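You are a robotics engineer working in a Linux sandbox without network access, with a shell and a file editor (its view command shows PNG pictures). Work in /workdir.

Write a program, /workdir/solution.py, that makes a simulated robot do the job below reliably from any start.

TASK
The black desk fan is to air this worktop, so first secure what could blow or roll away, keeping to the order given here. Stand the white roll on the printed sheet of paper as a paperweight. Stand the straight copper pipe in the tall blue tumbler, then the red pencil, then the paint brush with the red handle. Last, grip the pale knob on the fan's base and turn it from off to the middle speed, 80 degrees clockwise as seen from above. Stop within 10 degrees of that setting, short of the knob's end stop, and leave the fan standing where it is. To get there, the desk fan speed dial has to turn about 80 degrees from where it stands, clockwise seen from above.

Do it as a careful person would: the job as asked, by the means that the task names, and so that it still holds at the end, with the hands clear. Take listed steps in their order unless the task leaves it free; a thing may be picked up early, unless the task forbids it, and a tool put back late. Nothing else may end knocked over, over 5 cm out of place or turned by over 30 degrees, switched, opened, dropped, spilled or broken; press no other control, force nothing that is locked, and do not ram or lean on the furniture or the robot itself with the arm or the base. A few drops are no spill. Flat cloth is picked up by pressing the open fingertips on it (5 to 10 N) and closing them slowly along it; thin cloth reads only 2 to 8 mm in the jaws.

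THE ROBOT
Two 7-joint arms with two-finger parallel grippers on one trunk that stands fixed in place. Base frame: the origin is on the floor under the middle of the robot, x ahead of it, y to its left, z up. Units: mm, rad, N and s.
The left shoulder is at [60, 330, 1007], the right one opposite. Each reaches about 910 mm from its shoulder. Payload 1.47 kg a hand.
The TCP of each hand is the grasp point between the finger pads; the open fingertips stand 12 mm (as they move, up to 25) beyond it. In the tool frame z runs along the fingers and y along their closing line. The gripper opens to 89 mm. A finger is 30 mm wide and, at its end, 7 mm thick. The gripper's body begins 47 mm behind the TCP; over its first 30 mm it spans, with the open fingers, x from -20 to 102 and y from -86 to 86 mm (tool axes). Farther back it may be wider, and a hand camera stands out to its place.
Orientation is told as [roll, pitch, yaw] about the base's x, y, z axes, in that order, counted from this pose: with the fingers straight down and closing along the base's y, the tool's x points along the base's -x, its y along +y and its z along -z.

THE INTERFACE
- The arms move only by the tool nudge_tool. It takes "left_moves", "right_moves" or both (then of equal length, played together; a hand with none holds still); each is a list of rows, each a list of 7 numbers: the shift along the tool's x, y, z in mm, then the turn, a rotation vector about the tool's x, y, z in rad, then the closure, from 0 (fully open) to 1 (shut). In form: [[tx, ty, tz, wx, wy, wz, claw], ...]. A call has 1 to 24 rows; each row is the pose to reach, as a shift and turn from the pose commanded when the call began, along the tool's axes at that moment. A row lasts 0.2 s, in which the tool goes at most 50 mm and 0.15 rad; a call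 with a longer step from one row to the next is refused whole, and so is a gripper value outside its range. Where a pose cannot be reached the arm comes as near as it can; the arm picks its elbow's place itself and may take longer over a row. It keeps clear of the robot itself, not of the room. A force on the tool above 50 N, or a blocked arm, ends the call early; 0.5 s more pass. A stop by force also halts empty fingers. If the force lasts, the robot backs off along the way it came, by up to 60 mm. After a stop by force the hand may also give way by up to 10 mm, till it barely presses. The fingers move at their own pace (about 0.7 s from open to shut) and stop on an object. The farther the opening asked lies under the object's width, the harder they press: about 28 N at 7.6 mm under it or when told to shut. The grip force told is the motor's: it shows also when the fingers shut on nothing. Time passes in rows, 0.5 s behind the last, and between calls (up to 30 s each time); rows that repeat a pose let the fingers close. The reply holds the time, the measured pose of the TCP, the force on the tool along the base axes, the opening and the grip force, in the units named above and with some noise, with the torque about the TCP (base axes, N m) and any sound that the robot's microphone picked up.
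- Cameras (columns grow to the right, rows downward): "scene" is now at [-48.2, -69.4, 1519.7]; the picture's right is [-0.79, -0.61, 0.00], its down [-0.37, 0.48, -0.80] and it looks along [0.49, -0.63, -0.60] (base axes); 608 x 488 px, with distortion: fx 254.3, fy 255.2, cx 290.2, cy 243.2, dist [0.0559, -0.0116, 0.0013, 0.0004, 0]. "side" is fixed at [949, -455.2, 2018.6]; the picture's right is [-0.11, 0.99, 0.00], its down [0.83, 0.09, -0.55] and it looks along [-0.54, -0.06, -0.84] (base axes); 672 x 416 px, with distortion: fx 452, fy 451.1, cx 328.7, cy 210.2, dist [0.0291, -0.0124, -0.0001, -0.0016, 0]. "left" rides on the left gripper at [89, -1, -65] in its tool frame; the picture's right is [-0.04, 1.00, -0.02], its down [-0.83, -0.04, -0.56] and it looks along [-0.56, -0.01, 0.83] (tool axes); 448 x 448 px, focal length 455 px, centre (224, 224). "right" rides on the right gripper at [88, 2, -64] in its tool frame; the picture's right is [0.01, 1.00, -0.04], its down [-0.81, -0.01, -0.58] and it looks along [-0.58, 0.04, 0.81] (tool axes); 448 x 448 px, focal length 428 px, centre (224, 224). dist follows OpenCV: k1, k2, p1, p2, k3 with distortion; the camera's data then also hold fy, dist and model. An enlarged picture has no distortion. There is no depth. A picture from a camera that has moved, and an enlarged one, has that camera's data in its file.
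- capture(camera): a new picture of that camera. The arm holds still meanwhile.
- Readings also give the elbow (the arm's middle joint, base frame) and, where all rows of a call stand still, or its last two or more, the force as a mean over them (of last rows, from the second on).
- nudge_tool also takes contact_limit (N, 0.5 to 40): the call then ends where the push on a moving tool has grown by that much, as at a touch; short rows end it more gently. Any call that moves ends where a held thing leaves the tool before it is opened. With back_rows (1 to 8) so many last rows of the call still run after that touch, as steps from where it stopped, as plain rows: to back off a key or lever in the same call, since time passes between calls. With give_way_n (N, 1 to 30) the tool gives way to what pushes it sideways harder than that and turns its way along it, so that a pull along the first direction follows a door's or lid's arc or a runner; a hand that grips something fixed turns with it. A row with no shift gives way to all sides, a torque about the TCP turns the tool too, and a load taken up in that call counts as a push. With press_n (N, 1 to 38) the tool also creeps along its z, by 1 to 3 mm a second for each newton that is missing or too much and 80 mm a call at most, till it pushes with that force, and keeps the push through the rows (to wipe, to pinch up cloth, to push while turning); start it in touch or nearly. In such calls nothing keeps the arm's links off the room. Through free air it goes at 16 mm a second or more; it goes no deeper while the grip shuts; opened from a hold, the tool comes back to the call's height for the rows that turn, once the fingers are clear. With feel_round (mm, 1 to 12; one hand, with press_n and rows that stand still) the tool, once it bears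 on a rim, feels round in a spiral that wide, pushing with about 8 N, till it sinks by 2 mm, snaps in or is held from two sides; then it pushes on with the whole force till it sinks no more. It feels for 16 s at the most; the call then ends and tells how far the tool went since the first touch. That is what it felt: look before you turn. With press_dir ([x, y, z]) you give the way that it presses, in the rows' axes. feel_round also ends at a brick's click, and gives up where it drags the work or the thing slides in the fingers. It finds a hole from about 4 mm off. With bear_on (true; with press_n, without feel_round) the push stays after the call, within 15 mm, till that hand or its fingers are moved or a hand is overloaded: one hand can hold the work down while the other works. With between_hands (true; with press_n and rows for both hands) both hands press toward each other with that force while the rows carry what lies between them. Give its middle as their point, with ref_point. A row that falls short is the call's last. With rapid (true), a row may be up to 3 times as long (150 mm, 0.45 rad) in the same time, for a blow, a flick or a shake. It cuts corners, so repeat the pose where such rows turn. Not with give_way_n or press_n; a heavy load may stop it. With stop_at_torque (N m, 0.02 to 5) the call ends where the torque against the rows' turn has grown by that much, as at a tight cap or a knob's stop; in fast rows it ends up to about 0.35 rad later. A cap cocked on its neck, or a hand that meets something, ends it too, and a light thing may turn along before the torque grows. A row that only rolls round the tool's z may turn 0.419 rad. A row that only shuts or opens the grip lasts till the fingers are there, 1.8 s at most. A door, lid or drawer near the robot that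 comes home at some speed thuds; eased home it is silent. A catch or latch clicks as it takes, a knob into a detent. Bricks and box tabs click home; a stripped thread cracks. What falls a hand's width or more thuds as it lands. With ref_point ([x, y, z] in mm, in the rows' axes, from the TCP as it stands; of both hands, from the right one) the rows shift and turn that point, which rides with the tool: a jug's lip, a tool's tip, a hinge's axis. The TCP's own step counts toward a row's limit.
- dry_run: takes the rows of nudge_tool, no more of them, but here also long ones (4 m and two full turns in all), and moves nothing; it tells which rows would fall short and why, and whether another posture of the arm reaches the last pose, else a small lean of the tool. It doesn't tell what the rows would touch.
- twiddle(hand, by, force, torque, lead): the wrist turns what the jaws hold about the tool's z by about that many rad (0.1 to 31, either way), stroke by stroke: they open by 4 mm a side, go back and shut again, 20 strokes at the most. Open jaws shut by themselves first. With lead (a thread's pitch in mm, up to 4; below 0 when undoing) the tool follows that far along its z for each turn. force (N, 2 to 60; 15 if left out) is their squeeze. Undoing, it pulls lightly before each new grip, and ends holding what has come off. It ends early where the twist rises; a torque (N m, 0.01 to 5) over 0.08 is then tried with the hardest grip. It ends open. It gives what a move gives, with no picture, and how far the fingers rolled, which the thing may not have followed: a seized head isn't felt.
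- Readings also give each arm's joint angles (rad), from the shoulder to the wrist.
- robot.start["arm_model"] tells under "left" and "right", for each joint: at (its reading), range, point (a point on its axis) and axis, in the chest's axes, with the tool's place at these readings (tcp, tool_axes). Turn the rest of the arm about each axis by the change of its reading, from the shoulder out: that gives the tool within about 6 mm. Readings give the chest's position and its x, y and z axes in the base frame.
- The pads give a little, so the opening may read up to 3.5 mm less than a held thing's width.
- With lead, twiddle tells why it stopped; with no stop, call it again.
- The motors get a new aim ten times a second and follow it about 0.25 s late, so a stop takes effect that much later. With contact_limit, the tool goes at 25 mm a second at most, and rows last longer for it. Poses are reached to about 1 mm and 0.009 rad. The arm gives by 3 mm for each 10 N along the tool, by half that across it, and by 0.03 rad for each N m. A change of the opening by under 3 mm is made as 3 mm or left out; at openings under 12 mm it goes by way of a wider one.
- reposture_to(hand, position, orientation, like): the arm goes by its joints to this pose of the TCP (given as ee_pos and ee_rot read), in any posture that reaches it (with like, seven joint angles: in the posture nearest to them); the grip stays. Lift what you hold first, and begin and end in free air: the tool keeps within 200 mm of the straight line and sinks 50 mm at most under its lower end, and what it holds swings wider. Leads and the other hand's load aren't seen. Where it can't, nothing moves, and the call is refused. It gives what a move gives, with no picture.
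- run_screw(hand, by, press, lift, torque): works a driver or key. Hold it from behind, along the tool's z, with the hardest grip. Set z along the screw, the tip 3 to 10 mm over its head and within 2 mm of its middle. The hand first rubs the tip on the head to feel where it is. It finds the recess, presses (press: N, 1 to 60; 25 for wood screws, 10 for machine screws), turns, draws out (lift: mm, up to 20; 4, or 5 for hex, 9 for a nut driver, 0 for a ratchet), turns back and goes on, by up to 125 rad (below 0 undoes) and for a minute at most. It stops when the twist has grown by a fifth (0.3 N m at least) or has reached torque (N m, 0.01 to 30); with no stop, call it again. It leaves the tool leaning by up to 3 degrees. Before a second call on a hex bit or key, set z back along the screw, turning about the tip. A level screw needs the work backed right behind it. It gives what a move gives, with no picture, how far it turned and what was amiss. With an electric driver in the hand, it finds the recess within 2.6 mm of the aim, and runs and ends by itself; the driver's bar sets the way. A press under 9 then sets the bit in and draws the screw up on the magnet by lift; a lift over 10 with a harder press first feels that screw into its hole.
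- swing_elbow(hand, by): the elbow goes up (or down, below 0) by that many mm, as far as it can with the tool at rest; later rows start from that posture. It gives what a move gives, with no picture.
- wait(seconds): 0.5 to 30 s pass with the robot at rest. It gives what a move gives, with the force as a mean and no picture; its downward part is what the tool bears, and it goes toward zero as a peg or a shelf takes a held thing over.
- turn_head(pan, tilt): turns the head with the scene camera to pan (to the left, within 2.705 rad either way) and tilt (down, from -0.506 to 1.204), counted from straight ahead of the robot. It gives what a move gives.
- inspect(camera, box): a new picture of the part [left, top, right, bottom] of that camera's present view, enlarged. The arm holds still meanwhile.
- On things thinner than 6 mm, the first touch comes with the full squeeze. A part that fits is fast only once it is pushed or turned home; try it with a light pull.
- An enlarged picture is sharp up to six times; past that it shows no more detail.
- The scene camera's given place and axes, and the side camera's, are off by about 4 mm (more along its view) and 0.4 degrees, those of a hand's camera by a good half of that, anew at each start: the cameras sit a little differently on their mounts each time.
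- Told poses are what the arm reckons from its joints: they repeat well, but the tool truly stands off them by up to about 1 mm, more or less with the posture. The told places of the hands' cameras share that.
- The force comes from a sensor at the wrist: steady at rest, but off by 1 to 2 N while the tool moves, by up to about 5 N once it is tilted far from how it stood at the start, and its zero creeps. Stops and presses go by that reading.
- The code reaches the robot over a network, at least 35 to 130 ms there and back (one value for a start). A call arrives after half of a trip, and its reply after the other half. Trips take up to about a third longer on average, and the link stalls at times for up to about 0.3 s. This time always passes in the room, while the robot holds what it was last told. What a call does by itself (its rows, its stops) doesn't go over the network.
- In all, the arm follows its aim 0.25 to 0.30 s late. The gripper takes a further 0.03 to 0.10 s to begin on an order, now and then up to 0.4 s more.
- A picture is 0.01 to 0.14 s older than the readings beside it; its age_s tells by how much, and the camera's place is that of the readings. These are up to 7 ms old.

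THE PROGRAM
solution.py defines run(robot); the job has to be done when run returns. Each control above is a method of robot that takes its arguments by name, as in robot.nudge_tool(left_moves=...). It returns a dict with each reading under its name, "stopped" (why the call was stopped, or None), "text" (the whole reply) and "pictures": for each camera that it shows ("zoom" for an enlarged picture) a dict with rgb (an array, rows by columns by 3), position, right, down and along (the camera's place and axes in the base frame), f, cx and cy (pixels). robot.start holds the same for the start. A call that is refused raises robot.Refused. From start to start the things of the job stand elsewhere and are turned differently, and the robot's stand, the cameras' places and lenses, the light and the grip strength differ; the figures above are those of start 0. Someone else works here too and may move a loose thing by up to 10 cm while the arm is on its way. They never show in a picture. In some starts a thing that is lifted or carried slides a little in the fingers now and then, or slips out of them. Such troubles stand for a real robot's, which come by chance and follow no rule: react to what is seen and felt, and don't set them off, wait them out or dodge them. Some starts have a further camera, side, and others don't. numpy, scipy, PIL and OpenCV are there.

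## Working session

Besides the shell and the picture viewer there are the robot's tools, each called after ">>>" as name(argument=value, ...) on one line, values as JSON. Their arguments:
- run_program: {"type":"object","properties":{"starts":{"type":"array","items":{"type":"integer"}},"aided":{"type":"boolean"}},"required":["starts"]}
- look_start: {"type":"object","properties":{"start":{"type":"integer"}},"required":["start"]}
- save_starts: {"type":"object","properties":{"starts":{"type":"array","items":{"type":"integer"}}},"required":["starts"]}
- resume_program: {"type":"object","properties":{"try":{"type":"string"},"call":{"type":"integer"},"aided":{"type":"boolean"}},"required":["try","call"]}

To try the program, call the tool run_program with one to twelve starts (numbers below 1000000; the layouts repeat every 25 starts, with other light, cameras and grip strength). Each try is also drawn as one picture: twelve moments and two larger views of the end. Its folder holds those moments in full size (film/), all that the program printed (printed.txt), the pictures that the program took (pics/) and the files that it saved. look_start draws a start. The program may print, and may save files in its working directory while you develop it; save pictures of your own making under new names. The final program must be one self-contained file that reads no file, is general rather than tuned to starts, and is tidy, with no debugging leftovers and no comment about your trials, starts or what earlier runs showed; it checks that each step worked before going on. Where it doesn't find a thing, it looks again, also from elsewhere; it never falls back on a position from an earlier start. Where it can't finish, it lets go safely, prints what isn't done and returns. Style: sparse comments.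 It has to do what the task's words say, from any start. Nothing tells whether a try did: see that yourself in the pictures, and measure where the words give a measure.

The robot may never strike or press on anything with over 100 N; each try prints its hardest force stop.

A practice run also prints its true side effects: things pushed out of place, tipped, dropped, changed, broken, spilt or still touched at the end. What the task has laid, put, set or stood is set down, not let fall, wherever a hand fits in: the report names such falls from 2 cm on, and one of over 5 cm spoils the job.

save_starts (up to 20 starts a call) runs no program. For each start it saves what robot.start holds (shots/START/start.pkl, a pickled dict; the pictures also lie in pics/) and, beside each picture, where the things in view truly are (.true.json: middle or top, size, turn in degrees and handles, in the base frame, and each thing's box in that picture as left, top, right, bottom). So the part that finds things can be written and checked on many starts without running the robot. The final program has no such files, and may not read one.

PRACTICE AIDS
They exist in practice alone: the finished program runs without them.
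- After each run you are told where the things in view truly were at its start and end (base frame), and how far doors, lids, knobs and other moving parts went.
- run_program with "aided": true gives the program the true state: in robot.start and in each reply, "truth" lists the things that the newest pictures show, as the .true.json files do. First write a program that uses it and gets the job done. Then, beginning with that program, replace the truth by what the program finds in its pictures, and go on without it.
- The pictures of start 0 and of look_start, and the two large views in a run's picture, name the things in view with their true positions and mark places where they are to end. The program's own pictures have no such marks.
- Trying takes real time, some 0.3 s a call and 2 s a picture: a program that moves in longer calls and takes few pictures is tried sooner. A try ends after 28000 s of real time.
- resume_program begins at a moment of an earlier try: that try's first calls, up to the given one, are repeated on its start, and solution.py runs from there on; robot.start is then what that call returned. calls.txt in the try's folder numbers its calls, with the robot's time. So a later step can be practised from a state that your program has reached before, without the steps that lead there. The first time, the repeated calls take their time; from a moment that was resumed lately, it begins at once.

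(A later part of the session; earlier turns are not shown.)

```bash
cd /workdir && cp solution.py /tmp/solution_plain_057.py && sed -n 1,430p solution.py
```

```text
"""Weigh the sheet down, stand pipe, pencil and brush in the tumbler, then set the fan's knob.

Lengths are in mm, angles in rad; poses are 4 x 4 matrices in the base frame.
"""
from contextlib import contextmanager, suppress
from dataclasses import dataclass, replace
from functools import partial
from itertools import product

import cv2
import numpy as np
from scipy import ndimage
from scipy.optimize import least_squares
from scipy.spatial.transform import Rotation

SIDES = ("left", "right")
FULL_GAP = 89.0
UP = np.array([0.0, 0.0, 1.0])
FINGERS_DOWN = np.diag([-1.0, 1.0, -1.0])
rad = np.radians


class Trouble(Exception):
    """A step did not work out."""


class NoWay(Trouble):
    """An arm cannot get where it should."""


class Missing(Trouble):
    """A thing was not found."""


class Refusal(Trouble):
    """The robot refused a call."""


# ---------------------------------------------------------------- geometry

def norm(v):
    return np.linalg.norm(v, axis=-1)


def unit(v):
    v = np.asarray(v, float)
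    return v / np.maximum(norm(v), 1e-12)[..., None]


def turn(vector):
    return Rotation.from_rotvec(vector).as_matrix()


def turn_vector(matrix):
    return Rotation.from_matrix(matrix).as_rotvec()


def heading(angle):
    return np.stack([np.cos(angle), np.sin(angle), np.zeros_like(angle, float)], -1)


def bearing(v):
    return np.arctan2(v[..., 1], v[..., 0])


def wrapped(angle, period=2 * np.pi):
    return (angle + period / 2) % period - period / 2


def pose_of(position, axes=np.eye(3)):
    pose = np.eye(4)
    pose[:3, :3], pose[:3, 3] = axes, position
    return pose


def apply(pose, points):
    return np.asarray(points, float) @ pose[:3, :3].T + pose[:3, 3]


def shifted(pose, by):
    return pose_of(by) @ pose


def turned_about(pose, point, vector):
    axes = turn(vector)
    return pose_of(point - axes @ point, axes) @ pose


def angle_between(a, b):
    return norm(turn_vector(b[:3, :3] @ a[:3, :3].T))


def between(a, b, steps):
    twist = turn_vector(b[:3, :3] @ a[:3, :3].T)
    return [pose_of(a[:3, 3] + (b[:3, 3] - a[:3, 3]) * k, turn(twist * k) @ a[:3, :3])
            for k in np.arange(1, steps + 1) / steps]


def tool_axes(azimuth, tilt, camera_up=False):
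    """The fingers lean by tilt from straight down toward azimuth and close on a level line."""
    axes = turn(UP * azimuth) @ turn([0, -tilt, 0]) @ FINGERS_DOWN
    return axes @ np.diag([-1.0, -1.0, 1.0]) if camera_up else axes


def camera_pose(eye, target, roll=0.0):
    along = unit(target - eye)
    right = unit(np.cross(along, UP))
    return pose_of(eye, np.c_[right, np.cross(along, right), along] @ turn(UP * roll))


def roll_pitch_yaw(axes):
    turned = axes @ FINGERS_DOWN
    yaw = bearing(turned[:, 0])
    rest = turn(-UP * yaw) @ turned
    return [float(np.arctan2(-rest[1, 2], rest[1, 1])), float(np.arctan2(-rest[2, 0], rest[0, 0])), float(yaw)]


def knuckle_angle(gap):
    return np.arcsin((gap / 2 - 9) / 55)


def tip_length(gap):
    return 55 * np.cos(knuckle_angle(gap)) - 30


def box_distance(*outside):
    """Signed distance to a box, from how far a point lies outside it along each axis."""
    return np.sqrt(sum(np.maximum(d, 0) ** 2 for d in outside)) + np.minimum(np.maximum.reduce(outside), 0)


# ---------------------------------------------------------------- the robot's body

# Balls (link, x, y, z, radius) round the upright right arm, from its shoulder; the left is its mirror image.
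ARM_BALLS = np.array([
    [0, 0, 0, -160, 58], [0, 0, 0, -80, 56], [0, 0, 0, 0, 62],
    [1, 0, 80, 0, 58], [1, 0, 82, 60, 56], [1, 0, 75, 115, 56], [1, 0, 0, 110, 56], [1, 0, 0, 170, 52],
    [2, 10, 0, 225, 52], [2, 52, 25, 293, 54], [2, 52, -25, 293, 52],
    [3, 52, -75, 293, 52], [3, 15, -80, 338, 48], [3, -25, -70, 385, 52], [3, -25, 0, 385, 52], [3, -25, 0, 440, 48],
    [4, -25, 0, 490, 48], [4, -25, -45, 540, 42], [4, -25, -68, 590, 40], [4, -25, -62, 635, 45],
    [5, -25, 20, 635, 49], [5, -25, -20, 635, 45], [5, -65, 0, 630, 48], [5, -101, 0, 628, 48], [5, -101, 0, 675, 44],
], float)
TRUNK_BALLS = np.array([[-105, 0, z, 50] for z in range(800, 1450, 70)] + [[-105, 0, 1540, 135]], float)
ELBOW_BALLS = range(8, 20)
FINGER_BALLS = 16


def hand_balls(gap, camera):
    """Balls (x, y, z, radius) round the hand in the tool frame; those of the fingers come last."""
    half, tip, angle = gap / 2, tip_length(gap), knuckle_angle(gap) + 0.455
    middle = [[0, 0, -170, 44], [-40, 0, -114, 22], [-40, 0, -97, 22], [60, 0, -112, 14],
              [*apply(camera, [0, 0, -16]), 21]]
    paired = [[0, 45, -168, 14], [0, 12, -140, 40], [0, 22, -105, 36], [0, 28, -72, 29],
              [0, 35 + 47 * np.sin(angle), -91 + 47 * np.cos(angle), 12],
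              [0, half + 26, tip - 63, 12], [0, half + 11, tip - 48, 11],
              [0, half + 7, tip - 32, 9], [0, half + 7, tip - 18, 9]]
    paired += [[x, half + 3.5, tip - back, 4] for x in (-12, 12) for back in (4, 20, 37)]
    return np.array(middle + [[x, s * y, z, r] for x, y, z, r in paired for s in (-1, 1)])


def ball_gaps(a, a_radii, b, b_radii):
    squares = (a ** 2).sum(-1)[..., None] + (b ** 2).sum(-1)[..., None, :] - 2 * a @ np.swapaxes(b, -1, -2)
    return (np.sqrt(np.maximum(squares, 0)) - a_radii[:, None] - b_radii).min((-1, -2))


class Chain:
    """The kinematics of one arm, for many postures at once."""

    def __init__(self, start, side):
        model = start["arm_model"][side]
        chest = pose_of(start["chest position"], np.array(start["chest axes"]).T)
        self.low, self.high = np.array(model["range"]).T
        self.points = apply(chest, model["point"])
        self.axes = unit(np.array(model["axis"]) @ chest[:3, :3].T)
        upright = self.links(-np.array([model["at"]]))[0]
        self.tool = upright[6] @ chest @ pose_of(model["tcp"], turn(turn_vector(np.array(model["tool_axes"]).T)))
        self.points = np.array([apply(link, p) for link, p in zip(upright, self.points)])
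        self.axes = np.array([link[:3, :3] @ a for link, a in zip(upright, self.axes)])
        self.shoulder = self.points[1]
        self.sense = np.sign(self.axes[0, 2])

    def links(self, q):
        links = np.zeros((len(q), 7, 4, 4))
        axes = turn((q[:, :, None] * self.axes).reshape(-1, 3)).reshape(-1, 7, 3, 3)
        links[..., :3, :3], links[..., 3, 3] = axes, 1
        links[..., :3, 3] = self.points - (axes @ self.points[:, :, None])[..., 0]
        for j in range(1, 7):
            links[:, j] = links[:, j - 1] @ links[:, j]
        return links

    def pose(self, q):
        poses = self.links(np.atleast_2d(q))[:, 6] @ self.tool
        return poses[0] if np.ndim(q) == 1 else poses

    def balls(self, q, on_tool):
        links = self.links(q)
        upright = np.r_[ARM_BALLS[:, 1:4] * [1, self.sense, 1] + self.shoulder, apply(self.tool, on_tool[:, :3])]
        owner = np.r_[ARM_BALLS[:, 0], np.full(len(on_tool), 6)]
        parts = [upright[owner == j] @ links[:, j, :3, :3].transpose(0, 2, 1) + links[:, j, None, :3, 3]
                 for j in range(7)]
        return np.concatenate(parts, 1), np.r_[ARM_BALLS[:, 4], on_tool[:, 3]]

    def step(self, q, goals):
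        links = self.links(q)
        tool = links[:, 6] @ self.tool
        axes = (links[..., :3, :3] @ self.axes[:, :, None])[..., 0]
        points = (links[..., :3, :3] @ self.points[:, :, None])[..., 0] + links[..., :3, 3]
        rates = np.concatenate([np.cross(axes, tool[:, None, :3, 3] - points) / 300, axes], 2)
        miss = np.c_[(goals[:, :3, 3] - tool[:, :3, 3]) / 300,
                     turn_vector(goals[:, :3, :3] @ tool[:, :3, :3].transpose(0, 2, 1))]
        change = (rates @ np.linalg.solve(rates.transpose(0, 2, 1) @ rates + 4e-4 * np.eye(6), miss[..., None]))[..., 0]
        change /= np.maximum(1, np.abs(change).max(1, keepdims=True) / 0.5)
        return np.clip(q + change, self.low + 0.04, self.high - 0.04), norm(miss) * 300

    def solve(self, q, goals, rounds=30):
        """Postures near q that reach the goals, and which of them do."""
        q, miss = np.array(q, float), np.full(len(q), np.inf)
        goals = np.broadcast_to(goals, (len(q), 4, 4))
        for _ in range(rounds):
            todo = miss > 0.3
            if not todo.any():
                break
            q[todo], miss[todo] = self.step(q[todo], goals[todo])
        return q, miss < 1.0

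    def guesses(self, goals, rng):
        wrist = goals[:, :3, 3] - 240 * goals[:, :3, 2] - self.shoulder
        q = rng.uniform([-0.5, 0, -0.9, 0.9, -2.8, -0.8, -2.8], [0.5, 1.1, 0.9, 1.9, 2.8, 1.6, 2.8], (len(goals), 7))
        cramped = norm(wrist[:, :2]) < 250
        q[cramped, :4] = rng.uniform([-2.5, -1.2, -2.5, 1.8], [2.5, 1.6, 2.5, 2.9], (cramped.sum(), 4))
        q[:, 0] = wrapped(q[:, 0] + self.sense * bearing(wrist))
        return q

    def strain(self, q):
        """A cost for nearing a joint's limit or full stretch."""
        spare = np.minimum(q - self.low, self.high - q)
        return (np.maximum(0, 1 - spare / 0.35) ** 2).sum(-1) * 2 + np.maximum(0, 1 - (q[..., 3] - 0.5) / 0.35) ** 2


# ---------------------------------------------------------------- what is known of the worktop

ROUND = ("roll", "tumbler")
RODS = ("pipe", "pencil", "brush")
USUAL_SIZE = {"roll": [71, 71, 96], "sheet": [208, 147, 0.5], "tumbler": [73, 73, 180],
              "pipe": [120, 14, 14], "pencil": [126, 13, 7], "brush": [220, 51, 17]}
TUMBLER_WALL = 3.5
KNOB_SHARE = 0.081
BY_TRUNK = 270.0


@dataclass
class Thing:
    """Its frame lies on the worktop under its middle, x along its length. The fan's lies under the knob."""
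    name: str
    pose: np.ndarray
    size: np.ndarray

    @property
    def foot(self):
        return self.pose[:3, 3]

    @property
    def middle(self):
        return apply(self.pose, [0, 0, self.size[2] / 2])

    @property
    def yaw(self):
        return bearing(self.pose[:3, 0])

    @property
    def fallen(self):
        return self.name == "roll" and bool(self.pose[2, 2] < 0.85)

    def at(self, foot, yaw):
        return replace(self, pose=pose_of(foot, turn(UP * yaw)))

    def on_side(self):
        """The standing roll as it would lie in the same place, x pointing down."""
        return replace(self, pose=self.pose @ pose_of(self.size[::-1] * [-0.5, 0, 0.5], turn([0, np.pi / 2, 0])))

    def corners(self):
        if self.name in ROUND:
            ring = heading(np.linspace(0, 2 * np.pi, 40, endpoint=False)) / 2
        else:
            ring = np.array([[-1, -1, 0], [1, -1, 0], [1, 1, 0], [-1, 1, 0]]) / 2
        return apply(self.pose, np.r_[ring, ring + UP] * self.size)

    def footprint(self):
        return apply(self.pose, list(product(np.linspace(-0.5, 0.5, 7), (-0.4, 0.4), (0, 1))) * self.size)

    def balls(self):
        """Balls round it as a load. Those of the roll also cover where it would hang if it slid down."""
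        length, width, height = self.size
        if self.name in ROUND:
            centres = np.array(list(product((-0.2, 0.2), (-0.2, 0.2), (-0.2, 0.15, 0.5, 0.8)))) * self.size
            radii = np.full(len(centres), height / 4)
        else:
            radii = np.linspace(width / 2, height * 0.7, 8)
            centres = [[x, 0, height / 2] for x in np.linspace(radii[0] / 2 - length / 2, length / 2 - 6, 8)]
        return np.c_[apply(self.pose, centres), radii]

    def distance(self, points):
        x, y, z = np.moveaxis((points - self.foot) @ self.pose[:3, :3], -1, 0)
        length, width, height = self.size
        if self.name == "fan":
            return fan_distance(x / height, y / height, z / height) * height
        if self.name == "knob":
            return box_distance(np.hypot(x, y) - 1.1 * width, z - height)
        if self.name == "tumbler":
            return box_distance(np.abs(np.hypot(x, y) - (width - TUMBLER_WALL) / 2) - TUMBLER_WALL / 2, z - height)
        if self.name == "roll":
            return box_distance(np.hypot(x, y) - width / 2, np.abs(z - height / 2) - height / 2)
        return box_distance(np.abs(x) - length / 2, np.abs(y) - width / 2, z - height)


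def fan_distance(x, y, z):
    """Distance to base, column, motor and guard in units of the fan's height; the fan faces along x."""
    off_axis = np.hypot(y, z - 0.665)
    return np.minimum.reduce([
        box_distance(np.hypot(x + 0.16, y) - 0.26, z - 0.04),
        box_distance(np.hypot(x + 0.15, y) - 0.055, z - 0.6),
        box_distance(off_axis - 0.15, np.abs(x + 0.3) - 0.15),
        box_distance(off_axis - 0.335, np.abs(x + 0.07) - 0.02),
        box_distance(off_axis - 0.215, np.abs(x + 0.07)) - 0.11])


def knob_of(fan):
    """The knob's frame lies on its pedestal, x along its ridge."""
    width = KNOB_SHARE * fan.size[2]
    return Thing("knob", shifted(fan.pose, 1.13 * width * UP), width * np.array([1, 1, 0.81]))


class Worktop:
    """A grid over robot and worktop: what is charted, the worktop's extent, where it is bare, and what stands on it."""
    CELL = 10.0

    def __init__(self, level, points, plain, is_charted):
        self.origin = np.r_[np.minimum(points[:, :2].min(0), [-250, -650]) - 150, level]
        shape = tuple(self.cells(np.maximum(points.max(0), 650))[:2].astype(int) + 15)
        cells, flat = np.round(self.cells(points)).astype(int), np.abs(points[:, 2] - level) < 30

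        def count(chosen):
            index = np.ravel_multi_index(cells[chosen, :2].T, shape)
            return np.bincount(index, minlength=np.prod(shape)).reshape(shape)

        heights = np.zeros(shape)
        np.maximum.at(heights, tuple(cells[:, :2].T), points[:, 2] - level)
        heights = ndimage.grey_opening(heights, 3)
        self.heights = heights * (heights > 50)
        self.seen = ndimage.binary_opening(ndimage.binary_closing(count(flat) > 0), iterations=2)
        self.littered = count(flat & ~plain) > 0.3 * count(flat)
        extent = ndimage.binary_fill_holes(ndimage.binary_closing(self.seen | (self.heights > 0), iterations=6))
        self.inland = (ndimage.distance_transform_edt(extent) - ndimage.distance_transform_edt(~extent)) * self.CELL
        self.points = np.dstack([*np.indices(shape), np.zeros(shape)]) * self.CELL + self.origin
        charted = ndimage.binary_closing(is_charted(self.points), iterations=5)
        self.charted = ndimage.distance_transform_edt(charted) * self.CELL
        self.free = self.bare = None
        self.discount([])

    def cells(self, points):
        return (points - self.origin) / self.CELL

    def discount(self, things):
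        """Take out what belongs to things that have a model of their own."""
        for thing in things:
            self.littered[thing.distance(self.points) < 25] = False
            if thing.name == "fan":
                self.heights[thing.distance(self.points + self.heights[..., None] * UP) < 60] = 0
            elif thing.name in ROUND:
                self.heights[(thing.distance(self.points) < 35) & (self.heights < thing.size[2] + 50)] = 0
        self.heights = ndimage.grey_opening(self.heights, 3)
        empty = (np.arange(50) * self.CELL > self.heights[..., None]) | (self.heights[..., None] == 0)
        self.free = (ndimage.distance_transform_edt(empty) - 0.5) * self.CELL
        self.bare = ndimage.distance_transform_edt(self.seen & ~self.littered & (self.heights == 0)) * self.CELL

    def sample(self, grid, points, beyond=0.0):
        cells = np.moveaxis(self.cells(np.atleast_2d(points)), -1, 0)[:grid.ndim]
        return ndimage.map_coordinates(grid, cells, float, order=1, cval=beyond).reshape(points.shape[:-1])


class World:
    def __init__(self, shoulders):
        self.shoulders = shoulders
        self.level = None
        self.things = {}
        self.leads = {}
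        self.doubted = []
        self.foiled = []
        self.worktop = None

    @contextmanager
    def keeping_off(self, thing, growth):
        self.things["berth"] = Thing("block", thing.pose, thing.size + growth)
        try:
            yield
        finally:
            del self.things["berth"]

    def reach(self, points):
        return np.minimum(*[norm(points - shoulder) for shoulder in self.shoulders])

    def by_trunk(self, points):
        """How far each point lies within the space round the trunk that is taken to be free."""
        x, y, _ = self.shoulders[0]
        return BY_TRUNK - np.hypot(points[..., 0] - x, np.maximum(np.abs(points[..., 1]) - abs(y), 0))

    def charted(self, points):
        """How far each point lies within the charted area."""
        return self.worktop.sample(self.worktop.charted, points)

    def inland(self, points):
        """How far each point lies within the worktop's edge."""
        return self.worktop.sample(self.worktop.inland, points, -500.0)

    def distance(self, points, skip=()):
        distances = [thing.distance(points) for name, thing in self.things.items() if name not in (*skip, "sheet")]
        return np.minimum.reduce(distances + [self.worktop.sample(self.worktop.free, points, 500.0)])

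    def spare(self, points, skip=()):
        """How much bare worktop there is round each point."""
        distances = [thing.distance(points) for name, thing in self.things.items() if name not in skip]
        return np.minimum.reduce(distances + [self.worktop.sample(self.worktop.bare, points)])

    def spots(self, radius, skip=()):
        points = self.worktop.points.reshape(-1, 3) * [1, 1, 0] + self.level * UP
        return points[self.spare(points, skip) > radius]


# ---------------------------------------------------------------- moving an arm

PARKED = np.array([0, -0.35, 0, 0.6, 0, 1.2, 0])
```

```bash
cd /workdir && sed -n 1436,1907p solution.py
```

```text
    return ways


# ---------------------------------------------------------------- looking for things

# The camera's distance, and its elevations in degrees from the best to the worst.
VIEWS = {"roll": (340, (58, 72, 45)), "sheet": (430, (70, 55, 45)), "tumbler": (330, (88, 78, 62, 48)),
         "knob": (240, (40, 32, 48)), "wide": (520, (75, 60, 45, 35)), **{rod: (340, (75, 60, 45)) for rod in RODS}}
MOST_LOOKS = 30


def survey_triple(body, target):
    """Three pictures of the target from high up, a little apart."""
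    arm = min(body.arms, key=lambda arm: norm(target - arm.chain.shoulder))
    away = (target - arm.chain.shoulder) * [1, 1, 0]
    out, across = unit(away), np.cross(UP, unit(away))
    target = target + out * max(0, 420 - norm(away))
    stands = product(np.clip(norm(away) - 430, 210, 320) + np.array([0, -40, 40, 80]), (640, 610))
    ways = [[arm.aim(camera_pose(arm.chain.shoulder + reach * out + height * UP + shift, target))
             for shift in (-35 * across, 55 * out + 10 * UP, 35 * across)] for reach, height in stands] * 3
    way = ways[body.approach({arm: ways}, FULL_GAP, extras=0.3 * (np.arange(len(ways)) % 8))[1]]
    pictures = [arm.picture()]
    for pose in way[1::-1]:
        arm.move(pose)
        pictures.append(arm.picture())
    return pictures


def survey_triples(body, targets, triples):
    for target in targets:
        with suppress(NoWay):
            triples.append(survey_triple(body, target))
    return triples


def blind_spots(world, triples):
    """One by one, the places near the arms' ways to the things that the triples so far do not show."""
    ways = np.concatenate([np.linspace(thing.foot, (thing.foot + shoulder) / 2, 3) for shoulder in world.shoulders
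                           for thing in world.things.values() if norm(thing.foot - shoulder) < 950])
    points = np.array(list(product(range(-900, 950, 70), range(-1200, 1250, 70), [world.level])))
    points = points[(norm(points[:, None] - ways).min(1) < 400) & (world.reach(points) < 900)]
    points = points[world.charted(points) == 0]
    for _ in range(4):
        if len(points) > 2:
            neighbours = norm(points[:, None] - points) < 300
            yield points[neighbours[np.argmax(neighbours.sum(1))]].mean(0)
            points = points[~all_show(triples[-1], points)]


def survey(body):
    """Chart the worktop that the head faces, sweeping wider till the fan shows, then all round the things."""
    world, pan, triples = body.world, body.readings["head pan, tilt"][0], []
    for sweep in ((30, 10, -10, -30), (-50, 0, 50), (75, -75)):
        if survey_triples(body, [*TRUNK_BALLS[0, :2], 1060] + 880 * heading(pan + rad(sweep)), triples):
            world.things.clear()
            recognise(world, triples, chart(world, triples))
        if "fan" in world.things:
            chart(world, survey_triples(body, blind_spots(world, triples), triples))
            world.worktop.discount(world.things.values())
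            return
    raise Trouble("the worktop with the fan is nowhere to be seen")


def feel_level(body):
    """Touch three bare spots among the things with the fingertips, for the worktop's exact height."""
    world, gap, errors = body.world, 40.0, []
    spots = world.spots(35)
    if not len(spots):
        raise Trouble("there is no bare spot on the worktop")
    spots = body.rng.choice(spots, 150)
    grips = [low_grip(tool_axes(azimuth, rad(20), True), gap, 1) for azimuth in body.rng.uniform(0, 2 * np.pi, 150)]
    ways = [placing_way(shifted(grip, spot)) for grip, spot in zip(grips, spots)]
    centre = np.mean([thing.foot for thing in world.things.values()], 0)
    extras = norm(spots - centre) / 300 - np.minimum(world.spare(spots), 70) / 20
    for _ in range(3):
        arm, k = body.approach(dict.fromkeys(body.arms, ways), gap, extras=extras)
        with arm.leaving_by(ways[k][-1]):
            errors.append(arm.lower(ways[k][-2], 25))
        extras += 3 * (norm(spots - spots[k]) < 60)
    error = np.median(errors)
    if abs(error) > 23:
        raise Trouble("the worktop was not felt where it was seen")
    world.level += error
    for thing in world.things.values():
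        thing.pose = shifted(thing.pose, error * UP)


def face(arms, target, view, skip, dislike):
    """Point a hand's camera at the target along a clear line of sight; dislike gives a cost for each camera pose."""
    body, (distance, elevations) = arms[0].body, VIEWS[view]
    cameras, extras = [], []
    for (rank, up), around in product(enumerate(rad(elevations)), rad(range(0, 360, 20))):
        sight = np.cos(up) * heading(around) + np.sin(up) * UP
        clear = body.world.distance(target + np.linspace(40, distance, 25)[:, None] * sight, skip).min()
        for roll in (0, np.pi):
            cameras.append(camera_pose(target + distance * sight, target, roll))
            extras.append(0.7 * rank + 4 * np.clip(1 - clear / 60, 0, 2) ** 2 + dislike(cameras[-1]))
    return body.approach({arm: [[arm.aim(camera)] for camera in cameras] for arm in arms}, FULL_GAP, extras=extras)[0]


def spot(arm, name, close=True):
    if name == "knob":
        picture, fan = arm.picture(zoom=2 if close else 1), arm.world.things["fan"]
        x, y, _ = picture.on_level([picture.lens[:2, 2]], knob_of(fan).middle[2])[0]
        found = [fit_knob(picture, fan.at([x, y, fan.foot[2]], fan.yaw))]
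        return picture, [sighting for sighting in found if norm(sighting.thing.foot - fan.foot) < 160]
    picture = arm.picture()
    note_moves(arm.world, picture)
    return picture, sightings(picture, name, arm.world)


def sure(found):
    return bool(found) and found[0].misfit < 1


def calibrate(arm, picture, thing):
    """Seen with the camera turned about, a thing seems to shift by twice the mount's error. Returns it corrected."""
    with suppress(NoWay):
        face([arm], thing.middle, thing.name, [thing.name], lambda camera: 6 * camera[:3, 0] @ picture.axes[:, 0])
        again, found = spot(arm, thing.name)
        if sure(found) and norm(found[0].thing.middle - thing.middle) < 25:
            first, second = [a[:, :2] - np.outer(a[:, 2], a[2, :2]) / a[2, 2] for a in (picture.axes, again.axes)]
            shift = found[0].thing.middle - thing.middle
            arm.mount_error = np.linalg.lstsq(np.r_[first - second, 0.4 * np.eye(2)], np.r_[shift, 0, 0], rcond=None)[0]
            return replace(thing, pose=shifted(thing.pose, first @ arm.mount_error))
    return thing


def sweep_targets(world, origin):
    points = world.worktop.points[::3, ::3].reshape(-1, 3)
    points, targets = points[(world.reach(points) < 900) & (world.inland(points) > 30)], []
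    for point in sorted(points, key=lambda point: norm(point - origin)):
        if all(norm(point - target) > 260 for target in targets):
            targets.append(point)
    return targets


def note_moves(world, picture):
    for name in set(ROUND) & set(world.things):
        for sighting in sightings(picture, name, world)[:1]:
            if sighting.misfit < 0.75 and 20 < norm(sighting.thing.middle - world.things[name].middle) < 160:
                world.things[name] = sighting.thing


def find(body, name, pictures=None):
    """Look closely where the thing was last seen, from two sides, then all over, following up what looks like it.

    The pictures are added to the given list, and taken from elsewhere than those already in it.
    """
    world, pictures = body.world, [] if pictures is None else pictures
    last = world.things[name].middle if name in world.things else world.level * UP
    visited = [last] * (name in world.things)
    agenda = [(place, name) for place in visited * 2]

    def follow_up(found, at):
        for sighting in found[:8]:
            fresh = all(norm(sighting.thing.middle - place) > 30 for place in visited)
            if sighting.misfit < (4 if fresh else 1):
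                visited.append(sighting.thing.middle)
                agenda.insert(at if sighting.misfit < 2.5 else at + 2, (visited[-1], name))
                at += 1

    def repetition(camera):
        return sum(6 * max(0, 1 - norm(camera[:3, 3] - picture.eye) / 180) for picture in pictures)

    follow_up(world.leads.pop(name, []), len(agenda))
    agenda += [(target, "wide") for target in sweep_targets(world, last) * 2]
    for _ in range(MOST_LOOKS):
        if not agenda:
            break
        target, view = agenda.pop(0)
        with suppress(NoWay):
            arm = face(body.arms, target, view, [name, *RODS], repetition)
            picture, found = spot(arm, name, view == name)
            pictures.append(picture)
            if name == "roll" and not sure(found):
                found = trace_roll(pictures[-3:], world, body.rng)
            if view == name and sure(found):
                thing = found[0].thing if arm.mount_error is not None else calibrate(arm, picture, found[0].thing)
                world.things[name] = thing
                world.worktop.discount([thing])
                return thing
            follow_up(found, 0)
    raise Missing(f"the {name} is nowhere to be seen")


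# ---------------------------------------------------------------- handling things

KNOB_TURN = rad(80)
KNOB_TORQUE = 0.8
SAG = rad(4.5)
TRIES = 10


def check_place(arm, thing, least):
    """Glance at the thing. Where a close look has already cleared up a doubt, less of it need show."""
    doubts = sum(norm(place - thing.middle) < 12 for place in arm.world.doubted)
    if shown_share(arm.picture(), thing, granted=600) < least / 3 ** doubts:
        arm.world.doubted.append(thing.middle)
        raise Trouble(f"the {thing.name} is no longer where it was seen")


def close_on(arm, thing, grip, goal):
    if thing.name in RODS:
        # Open fingers are shorter, so they touch down lower than they close.
        shorter = lowest_corner(goal[:3, :3], arm.gap) - lowest_corner(goal[:3, :3], grip.width)
        over = arm.lower(shifted(goal, -shorter * UP), 5)
        if over > 4:
            raise Trouble(f"a finger met something at the {thing.name}")
        arm.move(shifted(goal, (max(over, -2) + 1) * UP))
    elif arm.feel(goal) and arm.pose[2, 3] > goal[2, 3] + 6:
        raise Trouble(f"a finger met the {thing.name}")
    arm.jaws(0)
    if abs(arm.gap - grip.width) > 0.25 * grip.width + 4:
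        arm.jaws(grip.opening)
        raise Trouble(f"the jaws did not close on the {thing.name} as they should")


def grasp(pick):
    arm, thing, grip = pick.arm, pick.thing, pick.grip
    goal, hover = pick_way(grip.on(thing.pose))[:2]
    arm.go(pick.posture, grip.opening)
    check_place(arm, thing, 0.7)
    arm.move(hover)
    check_place(arm, thing, 0.6)
    with arm.leaving_by(hover):
        try:
            close_on(arm, thing, grip, goal)
        except Trouble:
            arm.world.foiled.append(goal)
            raise
        arm.load = replace(arm.world.things.pop(thing.name), pose=np.linalg.inv(grip.pose))
    arm.check_load()


def set_down(arm, places, extras=0.0):
    if not places:
        raise NoWay(f"there is no room to put the {arm.load.name} down")
    opening = opening_for(arm.load)
    ways = [placing_way(place @ np.linalg.inv(arm.load.pose)) for place in places]
    *way_out, goal, hover = ways[arm.body.approach({arm: ways}, opening, extras=extras)[1]]
    with arm.leaving_by(hover, way_out[0]):
        if arm.lower(goal, 7) < -6 and arm.load.name == "roll":
            # It has not touched down, so its foot has swung into line with the fingers.
            arm.load = replace(arm.load, pose=end_for_end(arm.load))
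        arm.check_load()
        arm.jaws(opening)
        arm.forget_load()


def take(body, name):
    """Pick the thing up with a grip that gets it to its goal, putting it down in between where need be."""
    for _ in range(3):
        pick = plan_pick(body, find(body, name))
        grasp(pick)
        if pick.relay is None:
            return pick
        set_down(pick.arm, [pick.relay] * 4)
    raise Trouble(f"no grip on the {name} gets it to its place")


def free_hands(body):
    for arm in body.arms:
        if arm.load:
            arm.jaws(0)
            if arm.gap < EMPTY_GAP:
                arm.forget_load()
            else:
                set_down(arm, *spare_places(body, arm.carried))


def seating_cost(rod, seat, yaw, clutter):
    """A rod goes where the floor is bare, and close to the others while the brush is still to come."""
    off_end = ((FLOOR * seat.tumbler.size) @ turn(UP * yaw) - seat.end)[:, :2]
    extent = np.minimum(rod.size[:0:-1], 30) / 2
    under, around = [np.average(clutter, weights=np.exp(-norm(off_end / (extent + wider)) ** 2)) for wider in (4, 20)]
    leaves_room = (rod.name != "brush") * (5 * around + 2 * seat.end[:2].any())
    return FALL_COST * seat.end[2] + 12 * under - leaves_room


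def seats_in_turn(pick, seat, yaw, clutter):
    """That seat, then others within reach and unlike those before; some allow for the rod having sagged in the grip."""
    arm, rod = pick.arm, pick.arm.load
    seats = [other for sag in (0, SAG) for other in seats_for(arm, rod, pick.grip.sagged(sag))]
    costs = arm.track([seat_way(other, yaw) for other in seats], release_gap(rod), ["tumbler"], tries=1)[0]
    costs += [seating_cost(rod, other, yaw, clutter) for other in seats]
    yield seat
    for _ in range(min(7, np.isfinite(costs).sum())):
        costs += [12 * np.exp(-(angle_between(other.pose, seat.pose) / rad(2.5)) ** 2) for other in seats]
        seat = seats[np.argmin(costs)]
        yield seat


def try_seat(arm, seat, yaw, most_short):
    """Lower the held rod toward the seat; tells whether it went far enough to be let go."""
    rod, tumbler, way = arm.load, seat.tumbler, seat_way(seat, yaw)
    arm.feel(*way[-2::-1])
    short = arm.pose[2, 3] - way[0][2, 3]
    with arm.leaving_by(*[pose for pose in way if pose[2, 3] > arm.pose[2, 3]]):
        arm.check_load()
        if seat.end[2] + short > tumbler.size[2] - 25:
            raise Trouble(f"the {rod.name} met the tumbler's rim")
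        if short > most_short or seat.end[2] + short > highest_release(rod, tumbler):
            return False
        check_place(arm, tumbler, 0.5)
        arm.jaws(release_gap(rod))
        arm.load = None
        if rod.size[0] > tumbler.size[2]:
            arm.world.things[rod.name] = Thing("block", tumbler.pose, np.r_[tumbler.size[:2], rod.size[0]] + 15)
        return True


def insert(pick, clutter):
    arm, rod, tumbler = pick.arm, pick.arm.load, pick.arm.world.things["tumbler"]
    options = list(product(seats_for(arm, rod, pick.grip), rad(range(0, 360, 20))))
    ways, costs = [seat_way(*option) for option in options], [seating_cost(rod, *option, clutter) for option in options]
    best, yaw = options[arm.body.approach({arm: ways}, release_gap(rod), ["tumbler"], costs)[1]]
    try:
        for attempt, seat in enumerate(seats_in_turn(pick, best, yaw, clutter)):
            if try_seat(arm, seat, yaw, 15 + 9 * attempt):
                return
        raise Trouble(f"the {rod.name} does not go down into the tumbler")
    except Trouble:
        # The tumbler may have been moved, so the rod is put aside well clear of it.
        with arm.world.keeping_off(tumbler, [160, 160, 0]):
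            free_hands(arm.body)
        raise


def approach_knob(body, angle, opening):
    """Bring a hand before the knob for the longest part of the turn that it can manage."""
    parts = np.sign(angle) * np.unique(np.minimum(abs(angle), rad([16, 21, 28, 42, 100])))[::-1]
    for part, first_azimuth in product(parts, (0, 5)):
        ways = knob_ways(body.world.things["knob"], part, first_azimuth)
        with suppress(NoWay):
            arm, k = body.approach(dict.fromkeys(body.arms, ways), opening, ["knob"])
            return arm, ways[k][-2], part
    raise NoWay("no arm can turn the knob")


def stroke(body, angle):
    """Grip the knob and turn it clockwise by at most the angle."""
    knob = body.world.things["knob"]
    opening = knob.size[0] + 20
    arm, grip, part = approach_knob(body, angle, opening)
    try:
        if arm.feel(grip) and norm((arm.pose - grip)[:3, 3]) > 3:
            raise Trouble("a finger met the fan")
        arm.jaws(0)
        if abs(arm.gap - knob.size[0]) > 7:
            raise Trouble("the jaws did not close on the knob")
        start, steps = arm.pose, np.linspace(0, part, int(abs(part) / 0.065) + 2)[1:]
        arc = [turned_about(start, knob.foot, -UP * step) for step in steps]
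        arm.follow(arc, stop_at_torque=KNOB_TORQUE, contact_limit=15)
        knob.pose = turned_about(knob.pose, knob.foot, UP * turn_vector(arm.pose[:3, :3] @ start[:3, :3].T))
    finally:
        arm.jaws(opening)
        arm.line(off_knob(arm.pose), pace=15)


# ---------------------------------------------------------------- the job

class Job:
    def __init__(self, robot):
        self.body = Body(robot)
        self.world = self.body.world
        self.before = {}
        self.handled = set()
        self.knob_off = None

    def get_ready(self):
        if self.world.level is None:
            for arm in self.body.arms:
                arm.rise()
        survey(self.body)
        if "tumbler" not in self.world.things:
            find(self.body, "tumbler")
        feel_level(self.body)

    def weigh_sheet_down(self):
        if "roll" in self.handled:
            find(self.body, "roll")
        find(self.body, "sheet")
        self.handled.add("roll")
        arm = take(self.body, "roll").arm
        set_down(arm, *sheet_places(self.world, arm.load))
        roll, sheet = find(self.body, "roll"), find(self.body, "sheet")
        off_middle = np.abs(apply(np.linalg.inv(sheet.pose), roll.foot))
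        if roll.fallen or (off_middle > (sheet.size - roll.size) / 2)[:2].any():
            raise Trouble("the roll does not stand on the sheet")

    def look_inside(self):
        pictures = []
        tumbler = find(self.body, "tumbler", pictures)
        return max(pictures, key=lambda picture: unit(picture.eye - tumbler.foot)[2]), tumbler

    def stand_in_tumbler(self, name):
        inside = self.look_inside()
        before = self.before.setdefault(name, mouth_view(*inside))
        try:
            pick = take(self.body, name)
        except Missing:
            if name in self.handled or shows_more(before, mouth_view(*inside)):
                return
            raise
        insert(pick, floor_clutter(*inside))
        self.handled.add(name)
        if not shows_more(before, mouth_view(*self.look_inside())):
            raise Trouble(f"the {name} does not show in the tumbler")

    def read_knob(self):
        """Look at the knob till a view agrees with another, or with how far the hand has turned it."""
        pictures, knobs = [], [] if self.knob_off is None else [self.world.things["knob"]]
        for _ in range(5):
            knob = find(self.body, "knob", pictures)
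            for other in knobs:
                apart = wrapped(other.yaw - knob.yaw, np.pi)
                if abs(apart) < rad(4) and norm(other.foot - knob.foot) < 10:
                    return knob.at((knob.foot + other.foot) / 2, knob.yaw + apart / 2)
            knobs.append(knob)
        raise Trouble("the knob's setting cannot be read")

    def turn_to_go(self):
        """At off, the knob's ridge points the way that the fan faces."""
        knob, fan = self.read_knob(), self.world.things["fan"]
        if self.knob_off is None:
            self.knob_off = fan.yaw + wrapped(knob.yaw - fan.yaw, np.pi)
        facing = self.knob_off if abs(wrapped(self.knob_off - fan.yaw)) < rad(20) else fan.yaw
        fan = replace(fan, size=np.full(3, knob.size[0] / KNOB_SHARE)).at([*knob.foot[:2], self.world.level], facing)
        self.world.things.update(fan=fan, knob=knob)
        return wrapped(knob.yaw - self.knob_off + KNOB_TURN - rad(20), np.pi) + rad(20)

    def set_knob(self):
        for _ in range(8):
            angle = self.turn_to_go()
            if abs(angle) < rad(5):
                return
            stroke(self.body, angle)
        raise Trouble("the knob does not stay at the middle speed")

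    def persist(self, step):
        """Whatever goes wrong, the step starts over with empty hands and a new look."""
        self.body.wariness = 1.0
        for tries_left in reversed(range(TRIES)):
            try:
                free_hands(self.body)
                return step()
            except Exception as trouble:
                if isinstance(trouble, Missing) or not tries_left:
                    raise
                if isinstance(trouble, NoWay):
                    self.body.wariness /= 2

    def run(self):
        steps = [("find the worktop", self.get_ready), ("stand the roll on the sheet", self.weigh_sheet_down),
                 *[(f"stand the {name} in the tumbler", partial(self.stand_in_tumbler, name)) for name in RODS],
                 ("turn the knob to the middle speed", self.set_knob)]
        try:
            while steps:
                self.persist(steps[0][1])
                steps.pop(0)
        except Exception as trouble:
            print(f"Stopped because {trouble}. Not done: {', '.join(title for title, _ in steps)}.")
        for arm in self.body.arms:
            try:
                self.persist(arm.park)
            except Exception as trouble:
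                print(f"The {arm.side} arm is not drawn back, because {trouble}.")


def run(robot):
    Job(robot).run()
```

```bash
cd /workdir && python - <<'E'
import ast,re,collections
src=open('solution.py').read()
t=ast.parse(src)
names=set()
for n in ast.walk(t):
    if isinstance(n,(ast.FunctionDef,ast.ClassDef)): names.add(n.name)
for n in t.body:
    if isinstance(n,ast.Assign):
        for x in ast.walk(n.targets[0]):
            if isinstance(x,ast.Name): names.add(x.id)
    if isinstance(n,(ast.Import,ast.ImportFrom)):
        for a in n.names: names.add(a.asname or a.name)
for n in sorted(names):
    if len(re.findall(r'\b'+re.escape(n)+r'\b',src))<2: print('unused',n)
# unused locals/args
for f in ast.walk(t):
    if isinstance(f,ast.FunctionDef):
        st={x.id for x in ast.walk(f) if isinstance(x,ast.Name) and isinstance(x.ctx,ast.Store)}|{a.arg for a in f.args.args}
        ld={x.id for x in ast.walk(f) if isinstance(x,ast.Name) and isinstance(x.ctx,ast.Load)}
        u=st-ld-{'_','self'}
        if u: print(f.name,u)
E
```

```text
(no output)
```

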